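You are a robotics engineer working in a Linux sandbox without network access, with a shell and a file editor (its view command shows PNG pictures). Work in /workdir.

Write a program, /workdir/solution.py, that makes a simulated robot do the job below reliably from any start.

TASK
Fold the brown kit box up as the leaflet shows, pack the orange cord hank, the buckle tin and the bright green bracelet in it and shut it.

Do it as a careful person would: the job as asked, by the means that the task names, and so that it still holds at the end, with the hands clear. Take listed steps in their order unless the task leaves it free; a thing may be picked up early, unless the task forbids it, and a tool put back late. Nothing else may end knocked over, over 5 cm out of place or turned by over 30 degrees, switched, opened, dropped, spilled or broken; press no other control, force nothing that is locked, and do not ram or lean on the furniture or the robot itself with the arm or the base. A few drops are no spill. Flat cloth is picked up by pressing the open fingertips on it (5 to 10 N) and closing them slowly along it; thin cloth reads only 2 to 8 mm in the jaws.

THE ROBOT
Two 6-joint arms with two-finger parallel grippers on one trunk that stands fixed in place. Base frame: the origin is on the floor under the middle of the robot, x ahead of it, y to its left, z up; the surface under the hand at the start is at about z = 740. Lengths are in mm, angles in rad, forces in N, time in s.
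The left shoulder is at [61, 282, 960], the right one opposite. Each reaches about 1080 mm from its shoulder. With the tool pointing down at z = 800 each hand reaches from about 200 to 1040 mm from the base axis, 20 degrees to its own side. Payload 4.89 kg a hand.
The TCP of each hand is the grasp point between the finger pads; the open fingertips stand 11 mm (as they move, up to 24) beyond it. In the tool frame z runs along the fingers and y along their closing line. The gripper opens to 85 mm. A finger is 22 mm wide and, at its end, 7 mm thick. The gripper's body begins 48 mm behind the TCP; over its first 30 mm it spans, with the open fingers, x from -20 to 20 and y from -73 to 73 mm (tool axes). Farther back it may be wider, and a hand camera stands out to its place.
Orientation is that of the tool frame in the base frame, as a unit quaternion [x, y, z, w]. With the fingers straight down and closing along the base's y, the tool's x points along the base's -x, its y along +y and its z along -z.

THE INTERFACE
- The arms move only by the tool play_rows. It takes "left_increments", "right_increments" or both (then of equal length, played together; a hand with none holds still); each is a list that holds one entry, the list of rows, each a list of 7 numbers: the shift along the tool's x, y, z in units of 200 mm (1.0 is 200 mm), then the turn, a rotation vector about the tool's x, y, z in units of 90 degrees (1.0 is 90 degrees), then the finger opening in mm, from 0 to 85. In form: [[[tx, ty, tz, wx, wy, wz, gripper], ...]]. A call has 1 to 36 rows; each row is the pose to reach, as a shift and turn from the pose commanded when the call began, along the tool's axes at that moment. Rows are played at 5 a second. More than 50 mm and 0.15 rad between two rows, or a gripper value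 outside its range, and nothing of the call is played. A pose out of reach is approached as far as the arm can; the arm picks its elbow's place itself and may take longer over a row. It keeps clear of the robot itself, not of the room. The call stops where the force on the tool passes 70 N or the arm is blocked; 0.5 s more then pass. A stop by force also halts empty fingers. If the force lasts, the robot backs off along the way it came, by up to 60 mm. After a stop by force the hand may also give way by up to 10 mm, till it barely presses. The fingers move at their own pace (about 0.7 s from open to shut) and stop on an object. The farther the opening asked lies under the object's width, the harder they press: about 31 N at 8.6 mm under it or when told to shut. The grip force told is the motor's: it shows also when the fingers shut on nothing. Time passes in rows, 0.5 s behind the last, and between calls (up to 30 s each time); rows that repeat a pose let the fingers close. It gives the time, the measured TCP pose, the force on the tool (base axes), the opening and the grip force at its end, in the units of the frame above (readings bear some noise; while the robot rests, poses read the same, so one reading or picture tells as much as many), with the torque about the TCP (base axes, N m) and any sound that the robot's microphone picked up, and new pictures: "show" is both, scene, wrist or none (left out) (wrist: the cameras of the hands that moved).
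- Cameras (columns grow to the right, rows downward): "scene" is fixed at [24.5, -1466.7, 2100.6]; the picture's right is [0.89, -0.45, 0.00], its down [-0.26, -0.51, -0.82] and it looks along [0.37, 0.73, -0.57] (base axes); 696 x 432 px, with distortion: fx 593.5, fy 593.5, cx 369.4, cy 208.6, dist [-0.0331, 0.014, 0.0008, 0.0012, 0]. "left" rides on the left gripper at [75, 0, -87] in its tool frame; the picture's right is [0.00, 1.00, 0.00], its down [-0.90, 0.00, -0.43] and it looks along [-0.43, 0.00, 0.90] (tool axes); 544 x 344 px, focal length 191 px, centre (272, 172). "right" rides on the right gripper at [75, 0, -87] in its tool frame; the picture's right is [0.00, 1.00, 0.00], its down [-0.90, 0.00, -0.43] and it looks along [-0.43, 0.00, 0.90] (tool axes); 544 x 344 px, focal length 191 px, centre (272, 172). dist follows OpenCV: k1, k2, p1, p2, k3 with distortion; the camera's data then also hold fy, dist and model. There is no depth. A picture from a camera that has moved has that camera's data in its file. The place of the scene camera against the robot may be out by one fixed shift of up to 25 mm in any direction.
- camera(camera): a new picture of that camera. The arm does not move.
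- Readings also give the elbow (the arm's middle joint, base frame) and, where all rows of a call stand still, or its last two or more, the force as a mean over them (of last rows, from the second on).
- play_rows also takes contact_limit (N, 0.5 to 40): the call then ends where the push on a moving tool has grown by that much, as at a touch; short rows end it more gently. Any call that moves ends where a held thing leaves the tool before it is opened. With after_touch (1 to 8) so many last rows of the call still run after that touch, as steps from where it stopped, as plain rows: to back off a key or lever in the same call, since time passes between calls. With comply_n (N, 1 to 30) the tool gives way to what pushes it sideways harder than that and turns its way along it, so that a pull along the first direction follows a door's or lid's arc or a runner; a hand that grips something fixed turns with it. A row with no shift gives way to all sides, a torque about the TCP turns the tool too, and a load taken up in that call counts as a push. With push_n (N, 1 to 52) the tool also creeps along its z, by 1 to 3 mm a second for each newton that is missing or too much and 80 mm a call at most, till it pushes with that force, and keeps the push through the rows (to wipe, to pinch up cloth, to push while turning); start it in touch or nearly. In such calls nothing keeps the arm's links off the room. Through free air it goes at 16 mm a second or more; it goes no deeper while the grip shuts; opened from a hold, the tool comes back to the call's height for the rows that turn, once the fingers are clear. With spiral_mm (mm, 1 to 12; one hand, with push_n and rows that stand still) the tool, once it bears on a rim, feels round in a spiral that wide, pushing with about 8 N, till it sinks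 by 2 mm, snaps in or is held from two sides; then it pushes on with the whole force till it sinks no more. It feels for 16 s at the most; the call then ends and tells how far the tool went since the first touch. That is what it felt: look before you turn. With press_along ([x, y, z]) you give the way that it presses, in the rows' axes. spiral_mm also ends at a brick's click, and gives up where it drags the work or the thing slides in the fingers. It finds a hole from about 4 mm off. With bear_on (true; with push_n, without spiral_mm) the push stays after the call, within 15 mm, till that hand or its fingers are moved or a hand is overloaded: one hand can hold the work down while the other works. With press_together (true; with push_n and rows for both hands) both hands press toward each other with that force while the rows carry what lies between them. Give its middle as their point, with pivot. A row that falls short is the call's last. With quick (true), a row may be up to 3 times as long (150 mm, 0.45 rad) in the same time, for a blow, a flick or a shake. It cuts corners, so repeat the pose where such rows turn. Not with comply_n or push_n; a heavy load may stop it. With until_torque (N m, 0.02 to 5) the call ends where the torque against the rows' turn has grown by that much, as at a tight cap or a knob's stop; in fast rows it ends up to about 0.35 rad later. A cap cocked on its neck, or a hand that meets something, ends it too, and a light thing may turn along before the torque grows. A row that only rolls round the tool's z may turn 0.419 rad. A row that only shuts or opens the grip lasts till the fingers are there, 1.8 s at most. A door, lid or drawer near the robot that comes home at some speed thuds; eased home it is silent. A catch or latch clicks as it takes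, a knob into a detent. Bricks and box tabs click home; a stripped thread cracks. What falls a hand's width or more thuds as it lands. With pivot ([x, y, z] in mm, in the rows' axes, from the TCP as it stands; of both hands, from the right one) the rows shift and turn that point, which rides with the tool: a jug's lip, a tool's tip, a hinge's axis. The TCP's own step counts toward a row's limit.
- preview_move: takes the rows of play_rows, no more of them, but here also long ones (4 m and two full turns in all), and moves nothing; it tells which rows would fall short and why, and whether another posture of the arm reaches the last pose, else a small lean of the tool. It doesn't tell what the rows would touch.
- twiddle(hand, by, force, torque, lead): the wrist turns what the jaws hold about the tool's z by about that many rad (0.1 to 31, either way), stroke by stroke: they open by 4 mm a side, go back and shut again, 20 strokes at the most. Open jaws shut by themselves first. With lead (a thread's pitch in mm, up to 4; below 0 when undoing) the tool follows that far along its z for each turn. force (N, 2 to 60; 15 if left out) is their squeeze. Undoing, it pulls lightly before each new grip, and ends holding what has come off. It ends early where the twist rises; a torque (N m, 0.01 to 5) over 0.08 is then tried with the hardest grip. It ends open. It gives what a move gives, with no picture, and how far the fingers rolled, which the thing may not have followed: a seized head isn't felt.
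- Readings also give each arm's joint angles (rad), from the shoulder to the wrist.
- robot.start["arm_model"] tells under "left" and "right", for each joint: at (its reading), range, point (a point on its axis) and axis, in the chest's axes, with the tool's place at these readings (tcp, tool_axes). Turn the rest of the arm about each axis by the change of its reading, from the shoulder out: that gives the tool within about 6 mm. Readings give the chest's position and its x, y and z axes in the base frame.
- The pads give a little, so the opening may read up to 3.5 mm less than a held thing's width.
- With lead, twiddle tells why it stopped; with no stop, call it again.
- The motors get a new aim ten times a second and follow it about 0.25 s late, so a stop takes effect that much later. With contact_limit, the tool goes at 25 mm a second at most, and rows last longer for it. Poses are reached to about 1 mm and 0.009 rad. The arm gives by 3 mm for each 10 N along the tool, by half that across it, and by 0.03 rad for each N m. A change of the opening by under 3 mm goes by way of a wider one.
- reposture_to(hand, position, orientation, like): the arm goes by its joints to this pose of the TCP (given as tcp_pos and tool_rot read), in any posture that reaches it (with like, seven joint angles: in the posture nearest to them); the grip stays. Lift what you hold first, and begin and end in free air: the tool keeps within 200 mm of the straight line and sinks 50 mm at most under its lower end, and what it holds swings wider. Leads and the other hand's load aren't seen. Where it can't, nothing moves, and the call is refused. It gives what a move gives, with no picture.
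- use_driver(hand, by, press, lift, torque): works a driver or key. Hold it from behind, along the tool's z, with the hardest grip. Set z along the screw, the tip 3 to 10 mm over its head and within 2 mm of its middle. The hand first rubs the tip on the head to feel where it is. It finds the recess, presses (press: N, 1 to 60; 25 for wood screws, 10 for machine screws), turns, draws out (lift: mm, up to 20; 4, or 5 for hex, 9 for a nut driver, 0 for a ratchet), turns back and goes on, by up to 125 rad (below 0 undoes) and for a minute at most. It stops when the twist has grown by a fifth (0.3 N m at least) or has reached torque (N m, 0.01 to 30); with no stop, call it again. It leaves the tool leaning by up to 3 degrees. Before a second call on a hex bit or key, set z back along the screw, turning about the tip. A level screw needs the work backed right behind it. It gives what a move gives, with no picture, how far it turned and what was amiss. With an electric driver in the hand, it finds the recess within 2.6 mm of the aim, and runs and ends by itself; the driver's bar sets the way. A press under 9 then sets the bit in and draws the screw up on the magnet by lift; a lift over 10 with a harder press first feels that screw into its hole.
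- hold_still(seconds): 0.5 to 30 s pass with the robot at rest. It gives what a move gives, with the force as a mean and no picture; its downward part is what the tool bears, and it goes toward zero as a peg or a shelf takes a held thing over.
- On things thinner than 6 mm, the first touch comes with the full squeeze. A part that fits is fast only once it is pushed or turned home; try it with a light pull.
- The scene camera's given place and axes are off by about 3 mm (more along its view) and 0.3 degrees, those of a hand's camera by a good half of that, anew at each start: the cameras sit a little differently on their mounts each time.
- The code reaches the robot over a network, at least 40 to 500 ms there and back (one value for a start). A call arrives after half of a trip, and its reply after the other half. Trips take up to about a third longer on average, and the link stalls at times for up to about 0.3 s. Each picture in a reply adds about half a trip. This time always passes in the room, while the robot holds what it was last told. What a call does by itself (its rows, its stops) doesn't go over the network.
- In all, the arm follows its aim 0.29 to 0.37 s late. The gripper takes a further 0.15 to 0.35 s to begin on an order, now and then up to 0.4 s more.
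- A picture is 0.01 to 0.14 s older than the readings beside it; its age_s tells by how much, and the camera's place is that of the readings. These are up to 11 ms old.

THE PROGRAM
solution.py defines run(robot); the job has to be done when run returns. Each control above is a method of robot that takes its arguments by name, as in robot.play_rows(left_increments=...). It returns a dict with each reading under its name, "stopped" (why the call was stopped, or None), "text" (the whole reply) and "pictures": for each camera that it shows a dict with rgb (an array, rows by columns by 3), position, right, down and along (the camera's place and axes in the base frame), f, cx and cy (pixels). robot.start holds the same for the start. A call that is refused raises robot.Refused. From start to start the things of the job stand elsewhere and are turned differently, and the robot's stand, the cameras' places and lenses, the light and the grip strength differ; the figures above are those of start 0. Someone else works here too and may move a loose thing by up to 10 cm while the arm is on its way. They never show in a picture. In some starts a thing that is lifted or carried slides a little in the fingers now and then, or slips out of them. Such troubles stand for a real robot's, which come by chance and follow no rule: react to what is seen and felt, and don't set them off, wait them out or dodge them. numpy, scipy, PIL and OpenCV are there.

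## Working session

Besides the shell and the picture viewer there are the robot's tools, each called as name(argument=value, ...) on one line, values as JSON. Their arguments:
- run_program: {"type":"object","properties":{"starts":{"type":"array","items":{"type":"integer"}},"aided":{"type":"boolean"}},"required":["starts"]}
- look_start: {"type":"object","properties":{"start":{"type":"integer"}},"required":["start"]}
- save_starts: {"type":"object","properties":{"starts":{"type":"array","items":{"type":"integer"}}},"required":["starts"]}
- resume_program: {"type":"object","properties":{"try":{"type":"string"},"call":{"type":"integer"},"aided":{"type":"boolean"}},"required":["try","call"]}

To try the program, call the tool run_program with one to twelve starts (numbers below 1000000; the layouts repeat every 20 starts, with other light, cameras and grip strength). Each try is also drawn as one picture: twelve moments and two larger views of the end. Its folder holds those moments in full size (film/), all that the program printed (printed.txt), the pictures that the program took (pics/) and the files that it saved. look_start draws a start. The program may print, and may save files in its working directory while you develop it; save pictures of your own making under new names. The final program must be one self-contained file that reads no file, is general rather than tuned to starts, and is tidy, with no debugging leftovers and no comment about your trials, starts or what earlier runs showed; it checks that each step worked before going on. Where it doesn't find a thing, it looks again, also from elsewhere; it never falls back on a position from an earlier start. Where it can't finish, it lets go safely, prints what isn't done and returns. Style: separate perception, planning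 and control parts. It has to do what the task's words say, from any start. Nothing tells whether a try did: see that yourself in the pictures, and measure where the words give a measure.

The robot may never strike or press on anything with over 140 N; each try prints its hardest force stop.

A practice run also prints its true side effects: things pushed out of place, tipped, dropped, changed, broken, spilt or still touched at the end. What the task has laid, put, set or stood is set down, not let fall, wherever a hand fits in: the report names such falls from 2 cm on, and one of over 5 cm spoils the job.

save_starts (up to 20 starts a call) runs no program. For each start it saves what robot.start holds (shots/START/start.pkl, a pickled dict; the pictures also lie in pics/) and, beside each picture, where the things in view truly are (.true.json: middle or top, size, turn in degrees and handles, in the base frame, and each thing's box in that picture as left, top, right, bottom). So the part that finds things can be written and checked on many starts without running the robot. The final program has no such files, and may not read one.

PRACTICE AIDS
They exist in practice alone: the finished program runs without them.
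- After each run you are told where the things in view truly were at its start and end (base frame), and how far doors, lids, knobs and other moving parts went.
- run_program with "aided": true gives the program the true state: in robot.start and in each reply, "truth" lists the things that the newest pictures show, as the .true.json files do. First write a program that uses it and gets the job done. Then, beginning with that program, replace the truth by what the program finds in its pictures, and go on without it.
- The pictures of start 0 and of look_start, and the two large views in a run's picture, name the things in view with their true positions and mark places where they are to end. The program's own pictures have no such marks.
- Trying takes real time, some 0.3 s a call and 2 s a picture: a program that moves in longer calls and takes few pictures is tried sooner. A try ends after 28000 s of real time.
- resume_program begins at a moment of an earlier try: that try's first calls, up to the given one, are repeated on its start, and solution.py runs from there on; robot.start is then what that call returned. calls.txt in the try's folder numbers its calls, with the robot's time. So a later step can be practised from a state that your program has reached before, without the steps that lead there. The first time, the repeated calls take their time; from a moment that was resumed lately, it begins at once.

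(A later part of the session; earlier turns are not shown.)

View /workdir/tmp/m.png

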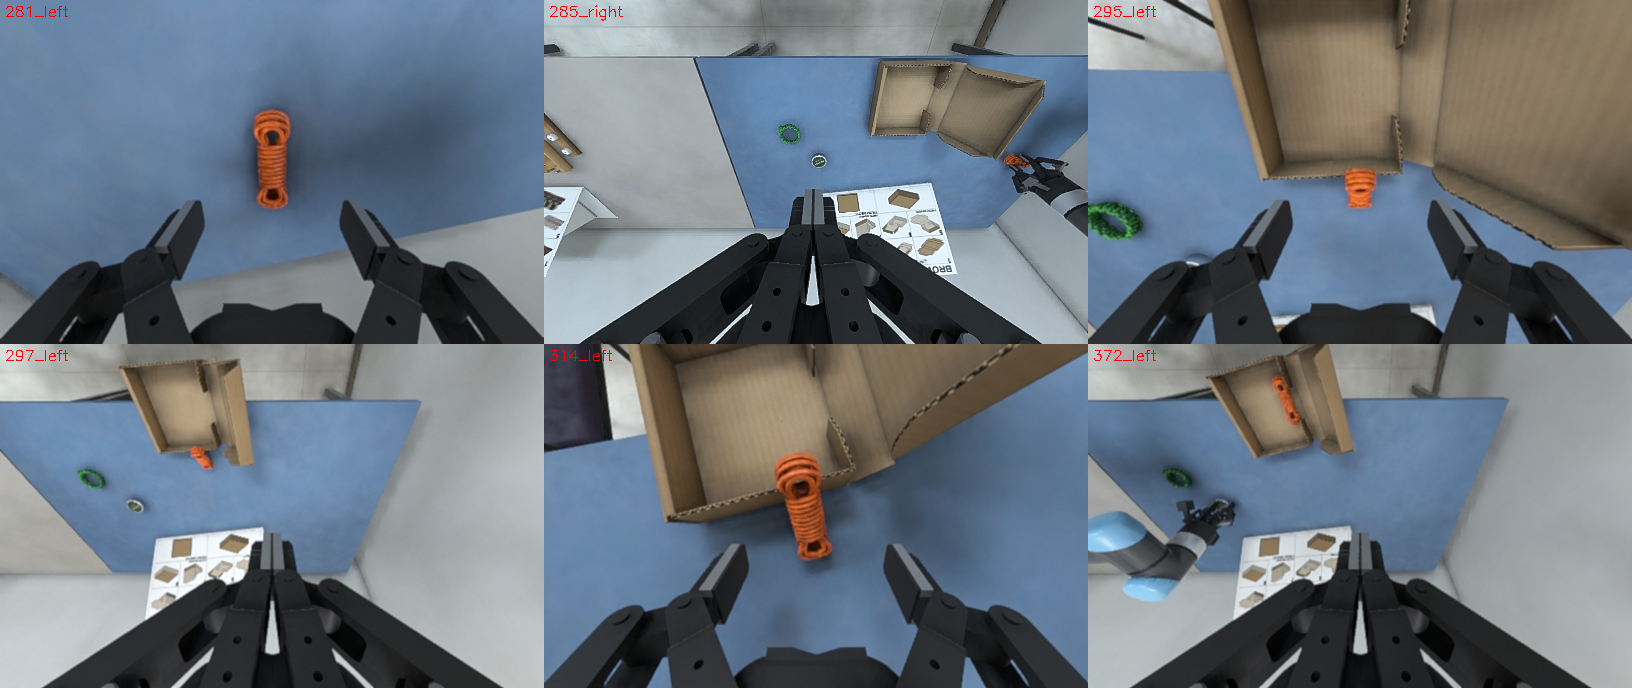

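```bash
cd /workdir && wc -l src/*.py && cat src/s0_geometry.py && cat src/s2_planning.py
```

```text
  193 src/s0_geometry.py
  328 src/s1_perception.py
  394 src/s2_planning.py
  142 src/s3_control.py
  628 src/s4_job.py
   12 src/x_back.py
   11 src/x_drop.py
   19 src/x_ear.py
   21 src/x_ears.py
   14 src/x_far.py
   15 src/x_roll.py
   28 src/x_seat.py
   12 src/x_slide.py
    2 src/x_trace.py
   30 src/x_tuck.py
   85 src/z_debug.py
 1934 total
"""Folds the kit box, packs the hank, the tin and the bracelet in it and shuts it.

The parts, in order: geometry, perception, planning, control, and the job's steps.
Lengths are in mm, angles in degrees, forces in N.
"""
import itertools
import re
from collections import namedtuple

import cv2
import numpy as np
from scipy.spatial.transform import Rotation as Rot


class Setback(Exception):
    """A step that did not work and could not be put right."""


# ======================================================================================
# Geometry: the hands, the box and the things
# ======================================================================================

HANDS = ('left', 'right')
SIDE = {'left': 1, 'right': -1}
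OTHER = {'left': 'right', 'right': 'left'}
UP = np.array([0.0, 0.0, 1.0])
TIP = 24.0              # shut fingertips beyond the TCP
HALF_X = 11.0           # half the width of a finger
HALF_Y = 7.0            # half the thickness of the shut fingertips
CAMERA = np.array([75.0, 0.0, -87.0])
CARD = 3.0              # thickness of the card
RIM = 50.0              # height of the rolled front wall
NEAR, FAR = -1, 1
FRONT, BACK = -1, 1

Kind = namedtuple('Kind', 'length width height')
KINDS = {'bracelet': Kind(70.0, 64.0, 18.0), 'tin': Kind(50.0, 50.0, 19.0), 'hank': Kind(104.0, 29.0, 20.0)}
Thing = namedtuple('Thing', 'name centre heading')      # centre: on what it lies on; heading: of its length
Panel = namedtuple('Panel', 'parent hinge out outline')


def cosd(a):
    return np.cos(np.radians(a))


def sind(a):
    return np.sin(np.radians(a))


def wrap(a, period=360.0):
    return (a + period / 2) % period - period / 2


def towards(heading):
    return np.array([cosd(heading), sind(heading), 0.0])


def heading_of(way):
    return np.degrees(np.arctan2(way[1], way[0]))


def rotation(axis, angle):
    """The matrix that turns about a unit axis."""
    x, y, z = axis
    cross = np.array([[0, -z, y], [z, 0, -x], [-y, x, 0]])
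    return np.eye(3) + sind(angle) * cross + (1 - cosd(angle)) * cross @ cross


def tool_axes(heading, lean=0.0, sway=0.0):
    """A tool pointing down with its camera toward `heading`; its top leans toward the
    camera by `lean` and to the camera's left by `sway`."""
    ahead, left = towards(heading), towards(heading + 90)
    upright = np.column_stack([ahead, -left, -UP])
    return Rot.from_rotvec(np.radians(lean * left - sway * ahead)).as_matrix() @ upright


def tip_reach(opening):
    """How far the fingertips stand beyond the TCP: they draw back on their links as they open."""
    link, shut = 57.15, -5.4
    sine = sind(shut) + opening / 2 / link
    return TIP - link * (cosd(shut) - np.sqrt(1 - sine * sine))


class Pose:
    """A TCP position and tool axes in the base frame, with a finger opening."""

    def __init__(self, p, R, grip=0.0):
        self.p, self.R, self.grip = np.array(p, float), R, float(grip)

    @staticmethod
    def at_tip(tip, R, grip=0.0):
        """The pose that has the middle between the fingertips at `tip`."""
        return Pose(tip - tip_reach(grip) * R[:, 2], R, grip)

    @property
    def tip(self):
        return self.p + TIP * self.R[:, 2]

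    def moved(self, shift):
        return Pose(self.p + shift, self.R, self.grip)

    def gripping(self, grip):
        return Pose(self.p, self.R, grip)


def side_name(su):
    return 'near side' if su == NEAR else 'far side'


def wing_name(su):
    return 'near wing' if su == NEAR else 'far wing'


def ear_name(su, sv):
    return ('near' if su == NEAR else 'far') + (' front ear' if sv == FRONT else ' back ear')


def blank_panels():
    """The flat blank in the box's frame, parents first: each panel's crease (a point on it and
    the heading in which the panel leaves it) and its outline."""
    def whole(*half):
        return [*half, *[(-u, v) for u, v in reversed(half)]]

    panels = {
        'base': Panel(None, (0, 0), 0, whole((86.5, -76.5), (86.5, 76.5))),
        'front wall': Panel('base', (0, -76.5), 270, whole((87.5, -76.5), (87.5, -123.5))),
        'wall top': Panel('front wall', (0, -123.5), 270, whole((87.5, -123.5), (87.5, -130.3))),
        'inner wall': Panel('wall top', (0, -130.3), 270, whole(
            (83.5, -130.3), (81, -175), (63, -175), (63, -178), (32, -178), (32, -175))),
        'back wall': Panel('base', (0, 76.5), 90, whole((86, 76.5), (86, 123.7))),
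        'lid': Panel('back wall', (0, 123.7), 90, whole((82, 123.7), (82, 266.6))),
        'flap': Panel('lid', (0, 266.6), 90, whole((77.5, 266.6), (66, 306))),
    }
    for su in (NEAR, FAR):
        def sided(*outline):
            return [(su * u, v) for u, v in outline]

        out = 90 - 90 * su
        panels[side_name(su)] = Panel('base', (su * 86.5, 0), out, sided(
            (86.5, -73.3), (133.5, -73.3), (133.5, 73.3), (86.5, 73.3)))
        panels[ear_name(su, FRONT)] = Panel(side_name(su), (su * 110, -73.3), 270, sided(
            (89.5, -73.3), (131.5, -73.3), (131.5, -113), (121, -132.5), (89.5, -132.5)))
        panels[ear_name(su, BACK)] = Panel(side_name(su), (su * 110, 73.3), 90, sided(
            (89.5, 73.3), (131.5, 73.3), (131.5, 109), (121, 127.5), (89.5, 127.5)))
        panels[wing_name(su)] = Panel('lid', (su * 82, 200), out, sided(
            (82, 131), (93.7, 133.3), (105, 145), (113.7, 158), (120.7, 172), (121, 246), (82, 261)))
    return panels


PANELS = blank_panels()


class Box:
    """Where the box is and how far each panel is folded. Its frame has the origin on the table
    under the middle of the base, u away from the robot, v from the front wall to the lid, z up."""

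    def __init__(self, origin, heading, folds=None):
        self.origin, self.heading = np.array(origin, float), wrap(heading)
        self.folds = {name: 0.0 for name in PANELS} | (folds or {})
        self.flip = 1 if self.heading > 0 else -1
        self.axes = np.column_stack([towards(heading - 90 * self.flip), towards(heading), UP])
        self.front_hand, self.back_hand = HANDS[::-self.flip]

    def folded(self, folds):
        return Box(self.origin, self.heading, self.folds | folds)

    def point(self, u, v, z=0.0):
        return self.origin + self.axes @ [u, v, z]

    def way(self, u, v, z=0.0):
        return self.axes @ [u, v, z]

    def local(self, p):
        return (np.asarray(p) - self.origin) @ self.axes

    def tool(self, heading, lean=0.0, sway=0.0):
        return tool_axes(heading_of(self.axes @ towards(heading)), lean, sway * self.flip)

    def frames(self):
        """For each panel, the turn and shift that take its flat middle plane to the base frame."""
        frames = {}
        for name, panel in PANELS.items():
            R, shift = frames[panel.parent] if panel.parent else (self.axes, self.point(0, 0, CARD / 2))
            turn, hinge = rotation(towards(panel.out - 90), self.folds[name]), np.array([*panel.hinge, 0.0])
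            frames[name] = R @ turn, shift + R @ (hinge - turn @ hinge)
        return frames

    def faces(self):
        """The outlines of both faces of every panel."""
        return [np.array(PANELS[name].outline) @ R[:, :2].T + shift + z * R[:, 2]
                for name, (R, shift) in self.frames().items() for z in (-CARD / 2, CARD / 2)]


# ======================================================================================
# Planning: where to work, how to grasp, and the fingers' paths
# ======================================================================================

GIVE = 0.45             # how far the arm yields, mm per N
GRIP_HEIGHT = 4.5       # of the fingertips over what a gripped thing lies on
PLACES = {'hank': (-10.0, 48.0), 'tin': (-42.0, -10.0), 'bracelet': (36.0, -10.0)}    # in the box, in packing order
WORK_AREAS = ((175, -190, 315), (40, -330, 350))    # half width, least and greatest v that the hands need
BLANK_AREA = (140, -185, 312)
LID_SPAN = 70.0         # the opening with which the fingers straddle the lid and the back wall

# A panel that is folded on its own: where along its crease it is caught and where pressed over,
# how far over (card springs back), at what radius, and the angles between which it should then rest.
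Fold = namedtuple('Fold', 'name caught pressed over radius least rest')
SIDES = [Fold(side_name(su), 30, 40, 152, 36, 80, 90) for su in (NEAR, FAR)]
LID_FOLDS = [*(Fold(wing_name(su), 205, 220, 160, 30, 85, 94) for su in (NEAR, FAR)),
             Fold('flap', 0, 0, 105, 30, 45, 60)]
# The front wall, its top and the inner wall, as they may be found after rolling them.
FRONT_LOCKED, FRONT_LOOSE = (90, 90, 90), [(50, 50, 40), (26, 32, 1), (0, 0, 0)]
# The back wall, the lid and the flap, as they may be found while the box is being shut.
FLAP_IN, FLAP_OUT = [(87, 87, 91), (89, 82, 95), (88, 76, 100)], [(88, 82, 55), (88, 78, 30)]
LID_SHUT, LID_SPRUNG = (87, 93, 88), [(51, 52, 65), (45, 21, 57)]
Grasp = namedtuple('Grasp', 'hand pose heading lean sway short')


class Reach:
    """Tells which poses an arm can take without stretching out or meeting the wall that
    stands behind the table's left end."""
    ELBOW, FOREARM_END = 3, 4

    def __init__(self, start, table):
        self.model, self.table = start['arm_model'], table
        self.chest, self.chest_axes = np.array(start['chest position']), np.array(start['chest axes']).T

    def chain(self, hand, angles):
        """The TCP, the tool's axes, and the joints' points and axes at these joint angles."""
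        model, R, shift, points, axes = self.model[hand], self.chest_axes, self.chest, [], []
        for point, axis, at, angle in zip(model['point'], model['axis'], model['at'], angles):
            points.append(R @ point + shift)
            axes.append(R @ axis)
            turn = rotation(axes[-1], np.degrees(angle - at))
            R, shift = turn @ R, turn @ (shift - points[-1]) + points[-1]
        return R @ model['tcp'] + shift, R @ np.transpose(model['tool_axes']), np.array(points), np.array(axes)

    def allows(self, hand, pose):
        angles, limits = np.array(self.model[hand]['at']), np.array(self.model[hand]['range'])
        limits[self.ELBOW, 0], limits[-1] = 0.3, (-np.inf, np.inf)
        worst = np.inf
        for _ in range(60):
            p, R, points, axes = self.chain(hand, angles)
            error = np.concatenate([(pose.p - p) / 300, Rot.from_matrix(pose.R @ R.T).as_rotvec()])
            size = np.linalg.norm(error)
            if size < 2e-3:
                return abs(wrap(np.degrees(angles[-1]))) < 160 and points[self.FOREARM_END, 1] < self.table.left_end - 30
            if size > 0.99 * worst:
                break
            worst, slopes = size, np.vstack([np.cross(axes, p - points).T / 300, axes.T])
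            step = slopes.T @ np.linalg.solve(slopes @ slopes.T + 1e-3 * np.eye(6), error)
            angles = np.clip(angles + step * min(1, 0.4 / np.abs(step).max()), *limits.T)
        return False

    def first(self, hand, poses):
        """The first of these poses that the arm can take, else the last."""
        return next((pose for pose in poses if self.allows(hand, pose)), poses[-1])


def viewpoint(target, height, heading=180.0, lean=0.0, sway=0.0):
    """Shut fingers, with the camera `height` over `target` and seeing it clear of them."""
    R = tool_axes(heading, lean, sway)
    sight = R @ [-sind(8), 0, cosd(8)]
    return Pose(target + sight * height / sight[2] - R @ CAMERA, R)


def overview(hand, table_z):
    return Pose.at_tip(np.array([600, 230 * SIDE[hand], table_z + 430]), tool_axes(180, 15))


def work_place(table, box):
    """Where both arms reach all round the box: across the robot's front, close to it."""
    origin = [max(678, table.near_edge + 66), min(0, table.left_end - 535), table.z]
    return Box(origin, 90 * box.flip, box.folds)


def slide_steps(box, goal, count=16):
    return [Box(box.origin + (goal.origin - box.origin) * part, box.heading + wrap(goal.heading - box.heading) * part)
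            for part in np.linspace(0, 1, count + 1)]


def slide_route(box, home):
    """Home by way of a place nearer the robot: friction lets the blank turn only while it travels."""
    nearer = Box(home.point(-30, 0), home.heading)
    return slide_steps(box, nearer) + slide_steps(nearer, home, 6)[1:]


def in_the_way(centre, radius, box, home):
    """Whether a thing here would be met by the hands at work, or by the blank as it slides home."""
    def meets(place, half_width, least, greatest):
        u, v, _ = place.local(centre)
        return np.hypot(max(abs(u) - half_width, 0), max(least - v, v - greatest, 0)) < radius

    return (any(meets(home, *area) for area in WORK_AREAS)
            or any(meets(place, *BLANK_AREA) for place in slide_steps(box, home, 6)))


def obstacles(table, box, things):
    """Points that the gripper has to keep clear of."""
    points = [edge_points(box)[0][0], *(table.clutter + UP * z for z in (10, 50, 90))]
    for thing in things:
        kind = KINDS[thing.name]
        points.append([thing.centre + UP * kind.height + towards(thing.heading) * kind.length / 2 * cosd(a)
                       + towards(thing.heading + 90) * kind.width / 2 * sind(a) for a in range(0, 360, 20)])
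    return np.vstack(points)


def intrusion(pose, points):
    """How deep the deepest of these points lies in the gripper or its camera; below 0 if none does."""
    x, y, z = ((points - pose.p) @ pose.R).T
    depth = tip_reach(pose.grip) - z
    half_x = np.interp(depth, [44, 45, 87, 88], [HALF_X, 20, 20, 40])
    half_y = np.minimum(pose.grip / 2 + np.interp(depth, [0, 37, 50, 87], [HALF_Y, 14, 32, 62]), 75)
    body = np.min([depth, half_x - np.abs(x), half_y - np.abs(y)], axis=0)
    camera = np.min([CAMERA[2] + 18 - z, 28 - np.abs(x - CAMERA[0]), 28 - np.abs(y)], axis=0)
    return max(body.max(), camera.max())


def gripping_pose(name, centre, heading, lean, sway, short, opening):
    """The tool around a thing that lies at `centre`, its fingers as low as they may go; leaning
    fingers may stop `short` of its middle."""
    kind, R = KINDS[name], tool_axes(heading, lean, sway)
    low = max(GRIP_HEIGHT, 2 + HALF_X * abs(R[2, 0]) + (opening / 2 + 2) * abs(R[2, 1]))
    middle = centre + UP * kind.height / 2 + np.sign(lean) * short * towards(heading)
    tip = middle + R[:, 2] * (low - kind.height / 2) / R[2, 2]
    return Pose(tip - tip_reach(kind.width) * R[:, 2], R, opening)


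def hovering(pose):
    """Drawn back from a grasp and wide open, so that the camera sees the thing whole."""
    return pose.moved(-65 * pose.R[:, 2]).gripping(85)


def plan_grasp(thing, reach, points):
    """The most upright grasp that an arm reaches and that leaves room round the gripper."""
    kind = KINDS[thing.name]
    if thing.name == 'hank':
        headings = [(thing.heading + end + off, abs(off)) for end in (0, 180) for off in (0, -15, 15, -30, 30)]
    else:
        headings = [(heading, 0) for heading in range(0, 360, 15)]
    leans = [(lean, 0) for lean in range(-50, 41, 10)]
    leans += [(lean, share * kind.length) for lean in (-50, 40) for share in (0.1, 0.2)]
    options = sorted(
        (abs(lean) + 0.5 * max(lean, 0) + 2.5 * abs(sway) + 0.7 * off + 4 * short + 0.02 * abs(wrap(heading - 180)),
         heading, lean, sway, short)
        for (heading, off), (lean, short), sway in itertools.product(headings, leans, (0, -8, 8, -16, 16)))
    hand = 'left' if thing.centre[1] > 0 else 'right'
    across_it = kind.width if thing.name == 'hank' else kind.length
    for spare, room in ((22, 8), (10, 0), (8, -6)):
        for _, *way in options:
            pose = gripping_pose(thing.name, thing.centre, *way, min(85, across_it + spare))
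            if intrusion(pose, points) < -room and reach.allows(hand, pose) and reach.allows(hand, hovering(pose)):
                return Grasp(hand, pose, *way)
    raise Setback(f'the {thing.name} lies where no hand can take it')


def parking_spot(thing, grasp, reach, table, box, home, others):
    """The nearest free place that is out of the way and from which the thing is taken up upright."""
    radius = KINDS[thing.name].length / 2
    spots = [np.array([x, y * SIDE[grasp.hand], table.z]) for x in range(640, 980, 20) for y in range(120, 520, 20)]
    for gap, spot in itertools.product((45, 20), sorted(spots, key=lambda spot: np.linalg.norm(spot - thing.centre))):
        clear = (table.margin(spot) > radius + gap and not in_the_way(spot, radius + gap / 3, box, home)
                 and np.all(np.linalg.norm(table.clutter - spot, axis=1) > radius + gap + 20)
                 and all(np.linalg.norm(other.centre - spot) > radius + gap + KINDS[other.name].length / 2 for other in others))
        if clear and all(reach.allows(grasp.hand, hovering(gripping_pose(thing.name, spot + shift, *turn, 0)))
                         for shift, turn in ((0, grasp[2:]), ([15, 15, 0], (180, 0, 0, 0)))):
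            return spot
    raise Setback(f'there is no free place for the {thing.name}')


def within_walls(box, point):
    u, v, _ = box.local(point)
    return abs(u) < 86 and abs(v) < 76


def carry_route(box, start, end):
    """Points for a carried thing's underside: low over the table, round the raised lid on its far
    side, over a wall, and lower again as soon as it is past."""
    over, inside, low, outside = RIM + 8, RIM - 6, 30.0, 200.0
    (u0, v0, _), (u1, v1, _) = box.local(start), box.local(end)
    height = over if abs(u0) < 160 and -140 < v0 < 240 else low
    if v0 < -140:
        way, past = [(u1, -140, low), (u1, -140, over)], (u1, min(v1, -10))
    elif within_walls(box, start):
        way, past = [], (u1, v1)
    else:
        way = [(outside, v0, height), (outside, 65, height)] if v0 > 65 else []
        way, past = [*way, (155, 0, height), (155, 0, over)], (max(u1, 20), v1)
    return [box.point(*p) for p in ((u0, v0, height), *way, (*past, over), (*past, inside), (u1, v1, inside))]


def parking_route(box, start, spot):
    """Low over the table; out of the box, the way in backward."""
    return carry_route(box, spot, start)[::-1] if within_walls(box, start) else [start + UP * 30, spot + UP * 30]


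def lies_packed(box, thing):
    """Whether the thing lies within the walls and clear of where the wings and the flap come down."""
    kind, (u, v, _), turn = KINDS[thing.name], box.local(thing.centre), thing.heading - box.heading
    half_u = np.hypot(kind.length * sind(turn), kind.width * cosd(turn)) / 2
    half_v = np.hypot(kind.length * cosd(turn), kind.width * sind(turn)) / 2
    return abs(u) + half_u < 77 and -53 < v - half_v and v + half_v < 77


def pressing(pose, force):
    return pose.moved(-UP * GIVE * force)


def holder(box, hand, v, z=CARD, lean=35.0, sway=0.0):
    """Shut fingers that lean away from the other hand, their lower edge on the box's middle line."""
    toward = 1 if hand == box.front_hand else -1
    R = box.tool(90 * toward, -lean, sway * toward)
    return Pose.at_tip(box.point(0, v, z) + HALF_X * R[:, 0] + UP * HALF_Y * abs(R[2, 1]), R)


def pusher(box, v, z, lean):
    """The front hand's shut fingers, their leading edge at (v, z)."""
    R = box.tool(90, -lean)
    return Pose.at_tip(box.point(0, v, z) - HALF_X * R[:, 0], R)


def straddle(box, first, second):
    """Open fingers on the box's middle line with their tips at two points (v, z), the lesser v first."""
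    first, second = np.array(first, float), np.array(second, float)
    R = box.tool(180, 0, heading_of(second - first))
    return Pose.at_tip(box.point(0, *(first + second) / 2), R, np.linalg.norm(second - first))


class Crease:
    """A crease whose panel lay flat, worked at one place `along` it; `length` is the card beyond it."""

    def __init__(self, box, name, along=0.0, length=None):
        panel = PANELS[name]
        self.box, self.heading, self.out = box, panel.out, box.axes @ towards(panel.out)
        self.hinge = box.point(*((panel.hinge[0], along) if panel.hinge[0] else panel.hinge), CARD / 2)
        self.length = length or np.max((np.array(panel.outline) - panel.hinge) @ towards(panel.out)[:2])

    def point(self, radius, angle, off=CARD / 2):
        """A point `radius` along the panel folded by `angle`, `off` outside its middle plane."""
        return (self.hinge + self.out * (radius * cosd(angle) + off * sind(angle))
                + UP * (radius * sind(angle) - off * cosd(angle)))

    def finger(self, contact, lean=0.0):
        """Shut fingers, camera outward, with their leading edge at `contact`."""
        R = self.box.tool(self.heading, lean)
        return Pose.at_tip(contact + HALF_X * R[:, 0], R)

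    def lifting(self, bite, below, angles):
        """The fingers, pushed `bite` into the cut edge, take it round the crease."""
        return [self.finger(self.point(self.length - bite, angle) - UP * below) for angle in angles]

    def pushing_over(self, start, over, radius):
        """The fingers get under a panel that rests at `start` and press it over to `over`."""
        if start < 45:
            path = [self.finger(self.point(self.length + 8, 0, -3))]
            for angle in np.linspace(start, 72, 5):
                contact = self.point(self.length, angle) - UP * (self.length * sind(72) - 0.62 * radius)
                path.append(self.finger(np.maximum(contact, [-np.inf, -np.inf, self.box.origin[2] + 4])))
        else:
            path = [self.finger(self.point(radius + 6, 30))]
        return path + [self.finger(self.point(np.interp(angle, [90, 130], [0.65 * radius, radius]), angle))
                       for angle in (90, *np.linspace(105, over, 7))]

    def letting_up(self, over, radius):
        path = [self.finger(self.point(radius, angle)) for angle in np.linspace(over, min(over, 110), 4)]
        clear = self.finger(self.point(radius + 5, 45, CARD))
        return path + [clear, clear.moved(UP * 60)]


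def ear_sweep(box, su, sv):
    """The shut fingers come from outside and swing an ear in, round its upright crease."""
    outward = 15 if su == FAR else 22
    path = []
    for angle in (-55, *np.linspace(-45, 78, 10)):
        radius, z = np.interp(angle, [-45, 20], [38, 40]), np.interp(angle, [40, 78], [12, 21])
        off = CARD / 2 + HALF_X * abs(sind(angle)) + HALF_Y * abs(cosd(angle))
        tip = box.point(su * (87 - radius * sind(angle) + off * cosd(angle)),
                        sv * (73.3 + radius * cosd(angle) + off * sind(angle)), z)
        path.append(Pose.at_tip(tip, box.tool(90 * sv, 0, -su * sv * np.interp(angle, [36, 78], [outward, 0]))))
    return path


def ear_pinch(box, su, sv, gap):
    """Two paths: the fingers open, clear of the ear's crease, and go astride the side wall; then
    they squeeze the ear toward it to `gap`."""
    def inner_pad(u, v, z, opening):
        return Pose.at_tip(box.point(su * (u + opening / 2), sv * v, z), box.tool(90 * sv), opening)

    astride = [inner_pad(51, 95, 24, opening) for opening in (20, 40, 62, 62, 62)]
    astride += [inner_pad(51, 70, 30, 62), inner_pad(52, 48, 30, 62)]
    squeeze = [inner_pad(np.interp(opening, [gap, 35, 62], [87.5 - gap, 56, 52]), 48, 26, opening)
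               for opening in (50, 35, 22, gap)]
    return astride, squeeze


def front_states(box, *states):
    return [box.folded(dict(zip(('front wall', 'wall top', 'inner wall'), state))) for state in states]


def rolling_paths(box):
    """Three paths. The upper of the open fingers lands far out on the inner wall and keeps to that
    spot, as it would curl if it had to slide: it draws the front wall up, then rolls the inner wall
    in while the lower finger keeps the wall upright. Last they squeeze the two together, rising."""
    def on_inner_wall(angle):
        return np.array([-69.7, 48.5]) + 36 * towards(90 - angle)[:2] + CARD / 2 * towards(180 - angle)[:2]

    draw = [straddle(box, upper - 47 * towards(44)[:2], upper) for upper in ((-185, 48), (-139, 53), (-113, 69), (-84, 74.5))]
    draw.append(straddle(box, (-88, 33), (-56, 67.5)))
    roll = [straddle(box, (-79.5, 26), (-38.5, 55)),
            *(straddle(box, (-79, z), on_inner_wall(angle)) for z, angle in ((23, 105), (22, 122), (19, 140))),
            straddle(box, (-78.5, 15), (-48.5, 15))]
    squeeze = [straddle(box, (-78, z), (-78 + max(opening, 10), z)).gripping(opening)
               for opening, z in ((24, 14), (18, 15), (12, 17), (0, 20), (0, 23), (0, 26))]
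    return draw, roll, squeeze


def tab_settling(box):
    """Two paths: the fingers close lightly on the rolled wall; then they rub down it, so that its
    tabs find their slots."""
    def astride(z, opening):
        return straddle(box, (-78, z), (-68, z)).gripping(opening)

    return [astride(28, 16), astride(28, 7.5)], [astride(19, 7.5)]


def on_lid(back_wall, lid, radius, off=CARD / 2):
    """The (v, z) of a point `radius` along the lid's outside, at these folds."""
    slope = back_wall + lid
    return ([76.5, CARD / 2] + 47.2 * towards(back_wall)[:2] + radius * towards(slope)[:2] + off * towards(slope - 90)[:2])


def lid_end(box):
    return on_lid(box.folds['back wall'], box.folds['lid'], 142.9, 0)


def flap_pinch(box, back_wall, opening, out=0.0):
    """The fingers round the standing flap, with the back wall folded this far."""
    R = box.tool(180, 0, back_wall / 2)
    return Pose.at_tip(box.point(0, *on_lid(back_wall, box.folds['lid'], 142.9, 0)) - (13 + out) * R[:, 2], R, opening)


def lid_bending_paths(box):
    """Four paths: the shut fingers get behind the lid, push the back wall upright, bend the lid
    forward, and let it spring back."""
    crease = Crease(box, 'back wall')
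    approach = [crease.finger(box.point(0, 280, 200)), crease.finger(box.point(0, 262, 75), 15)]
    push = [crease.finger(box.point(0, 232, 70), 32)]
    push += [crease.finger(crease.point(168, angle), np.interp(angle, [55, 88], [35, 15])) for angle in np.linspace(30, 88, 8)]
    bend = [crease.finger(box.point(0, *on_lid(90, lid, 115)), 15) for lid in (15, 30, 46)]
    leave = [crease.finger(box.point(0, v, z), 15) for v, z in ((70, 160), (150, 150), (235, 130), (235, 230))]
    return approach, push, bend, leave


def lid_approach(box):
    """The open fingers come from behind: the upper one for the lid, the lower for the back wall."""
    return [straddle(box, (v, z), np.array([v, z]) + LID_SPAN * towards(-slant)[:2]) for v, z, slant in (
        (245, 230, 0), (240, 110, 15), (195, 74, 38), (150, 80, 48), (115, 89, 52), (85, 93, 56))]


def lid_straddle(box, lid, lower=(76.5, 38.0)):
    """One finger keeps the back wall upright while the other bends the lid to this angle."""
    to_hinge = on_lid(90, lid, 0) - lower
    ahead = to_hinge @ towards(90 + lid)[:2]
    return straddle(box, on_lid(90, lid, np.sqrt(ahead ** 2 + LID_SPAN ** 2 - to_hinge @ to_hinge) - ahead), lower)


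def lid_states(box, *states):
    return [box.folded(dict(zip(('back wall', 'lid', 'flap'), state))) for state in states]


def flap_sweep(box):
    """From the foot of the front wall, the shut fingers rise before the flap's tip and take it in
    over the rim. They sink with it as it swings, since it would bind if it had to slide on them."""
    return [pusher(box, -86, 44, 25), *(pusher(box, v, z, 15) for v, z in (
        (-98, 58), (-98, 67), (-89, 66), (-78, 60), (-68, 57.5), (-60, 57)))]


def edge_margin(table, box):
    """How far the folded box stands within the table's near edge."""
    return min(box.point(-88, v)[0] for v in (-78, 78)) - table.near_edge


def shoving_path(box, distance):
    """From beside the near side, the shut fingers push the box this far off and leave it."""
    return [Crease(box, 'near side').finger(box.point(u, 0, 22)) for u in (-108, distance - 88, distance - 108)]
```

```bash
cd /workdir && cat src/s3_control.py
```

```text
# ======================================================================================
# Control: moving the arms
# ======================================================================================

class Stopped(Setback):
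    """A move that ended early: the tool met something, or lost what it carried."""


class Arms:
    """Plays paths of absolute poses, and keeps track of what was commanded."""
    ROWS = 36

    def __init__(self, robot):
        self.robot, self.clicks = robot, 0
        self.last = robot.hold_still(seconds=0.5)
        self.aim = {hand: self.measured(hand).gripping(np.clip(self.width(hand), 0, 85)) for hand in HANDS}

    def measured(self, hand):
        return Pose(self.last[hand + '_tcp_pos'], Rot.from_quat(self.last[hand + '_tool_rot']).as_matrix())

    def force(self, hand):
        return np.array(self.last.get(hand + '_mean force') or self.last[hand + '_wrist_force'])

    def width(self, hand):
        return self.last[hand + '_gripper_width']

    def _read(self, reply):
        self.last = reply
        self.clicks += reply['text'].count('click')

    def wait(self, seconds):
        self._read(self.robot.hold_still(seconds=seconds))

    def _rows(self, hand, path, step, turn):
        rows, a = [], self.aim[hand]
        for b in path:
            if abs(b.grip - a.grip) < 3:        # so small a change would go by way of a wider opening
                b = b.gripping(a.grip)
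            spin = Rot.from_matrix(a.R.T @ b.R).as_rotvec()
            count = max(1, int(np.ceil(max(np.linalg.norm(b.p - a.p) / step, np.linalg.norm(spin) / turn) - 1e-6)))
            rows += [Pose(a.p + (b.p - a.p) * part, a.R @ Rot.from_rotvec(spin * part).as_matrix(), b.grip)
                     for part in np.linspace(0, 1, count + 1)[1:]]
            a = b
        return rows

    def _send(self, rows, **options):
        for hand, poses in rows.items():
            a = self.aim[hand]
            options[hand + '_increments'] = [[
                [*(a.R.T @ (b.p - a.p) / 200).tolist(),
                 *(Rot.from_matrix(a.R.T @ b.R).as_rotvec() / (np.pi / 2)).tolist(), b.grip] for b in poses]]
        self._read(self.robot.play_rows(**options))
        stopped = self.last['stopped']
        if stopped:
            self.wait(0.8)
        for hand in HANDS:
            aim, now = rows[hand][-1] if hand in rows else self.aim[hand], self.measured(hand)
            fell_short = np.linalg.norm(now.p - aim.p) > 6 + 1.5 * GIVE * np.linalg.norm(self.force(hand))
            self.aim[hand] = now.gripping(aim.grip) if stopped or fell_short else aim
        return stopped

    def play(self, paths, step=40.0, turn=0.14, rest=0, touch=None, carrying=False):
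        """Moves each hand in `paths` through its poses, by `step` mm and `turn` rad a row at most,
        and stays for `rest` rows. Returns whether a touch of `touch` N ended it. Card that slips
        past the fingers stops a call too; unless something is being carried, the move goes on."""
        rows = {hand: self._rows(hand, path, step, turn) for hand, path in paths.items()}
        count = max(map(len, rows.values())) + rest
        rows = {hand: poses + poses[-1:] * (count - len(poses)) for hand, poses in rows.items()}
        idle = {hand: self.aim[hand] for hand in HANDS if hand not in rows}
        options = {'contact_limit': touch} if touch else {}
        for _ in range(count // self.ROWS + 12):
            stopped = self._send({hand: poses[:self.ROWS] for hand, poses in rows.items()}, **options)
            if stopped and (carrying or 'left the tool' not in stopped):
                if idle:
                    self._send({hand: self._rows(hand, [pose, pose], 25.0, 0.14) for hand, pose in idle.items()})
                if touch and 'as was asked' in stopped:
                    return True
                raise Stopped(stopped)
            row = re.search(r'row (\d+)', stopped or '')
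            done = max(1, int(row.group(1)) - 1) if row else 1 if stopped else self.ROWS
            rows = {hand: poses[done:] or (poses[-1:] if stopped else []) for hand, poses in rows.items()}
            count = max(map(len, rows.values()))
            if not count:
                return False
            if stopped:
                rows.update({hand: [pose] * count for hand, pose in idle.items()})
            bridges = {hand: self._rows(hand, poses[:1], 25.0 if hand in idle else min(45.0, 2 * step), 0.14)
                       for hand, poses in rows.items()}
            longest = max(map(len, bridges.values()))
            rows = {hand: bridge + bridge[-1:] * (longest - len(bridge)) + rows[hand][1:] for hand, bridge in bridges.items()}
        raise Stopped('the move was stopped again and again')

    def move(self, hand, *path, **options):
        return self.play({hand: path}, **options)

    def grip(self, hand, opening, rest=4):
        self.move(hand, self.aim[hand].gripping(opening), rest=rest)

    def bear(self, hands, force):
        """Shifts the hands until each presses straight down with this force."""
        for _ in range(2):
            errors = {hand: self.force(hand) - UP * force for hand in hands}
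            if max(map(np.linalg.norm, errors.values())) < 3:
                break
            self.play({hand: [self.aim[hand].moved(np.clip(0.85 * GIVE * error, -6, 6))]
                       for hand, error in errors.items()}, step=4, rest=2)

    def press(self, poses, force):
        """From just above, presses the fingers on what lies at these poses."""
        self.play({hand: [pose.moved(UP * 3), pressing(pose, force)] for hand, pose in poses.items()}, step=4, rest=2)

    @staticmethod
    def _roll(hand, pose):
        """The heading back along the arm (the middle of the wrist's range), and the camera's from it."""
        reach = pose.p[:2] - 150 * pose.R[:2, 2] - [60, 420 * SIDE[hand]]
        back = heading_of(reach) + 180 + SIDE[hand] * np.degrees(np.arcsin(min(1, 130 / np.linalg.norm(reach))))
        upright = Rot.align_vectors([-UP], [pose.R[:, 2]])[0].apply(pose.R[:, 0])
        return back, wrap(heading_of(upright) - back)

    def _route(self, hand, goal, height):
        a = self.aim[hand].moved(UP * max(0.0, height - self.aim[hand].tip[2]))
        b = goal.moved(UP * max(0.0, height - goal.tip[2]))
        (back_a, roll_a), (back_b, roll_b) = self._roll(hand, a), self._roll(hand, b)
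        if abs(roll_a - roll_b) < 150:
            return [a, b, goal]
        heading = back_a + wrap(back_b - back_a) / 2 + (roll_a + roll_b) / 2
        return [a, Pose.at_tip((a.tip + b.tip) / 2, tool_axes(heading), goal.grip), b, goal]

    def travel(self, goals, height):
        """Through free air: up till the fingertips are at `height`, across while turning the way
        that the wrist allows, and down."""
        self.play({hand: self._route(hand, goal, height) for hand, goal in goals.items()})
        self.trim(goals, 2.0)

    def trim(self, goals, within):
        """Makes up for what the hands have missed these poses by, also for the moves that follow."""
        missed = {hand: [goal] for hand, goal in goals.items() if np.linalg.norm(self.measured(hand).p - goal.p) > within}
        if missed:
            self.aim.update({hand: self.measured(hand).gripping(goals[hand].grip) for hand in missed})
            self.play(missed)
```

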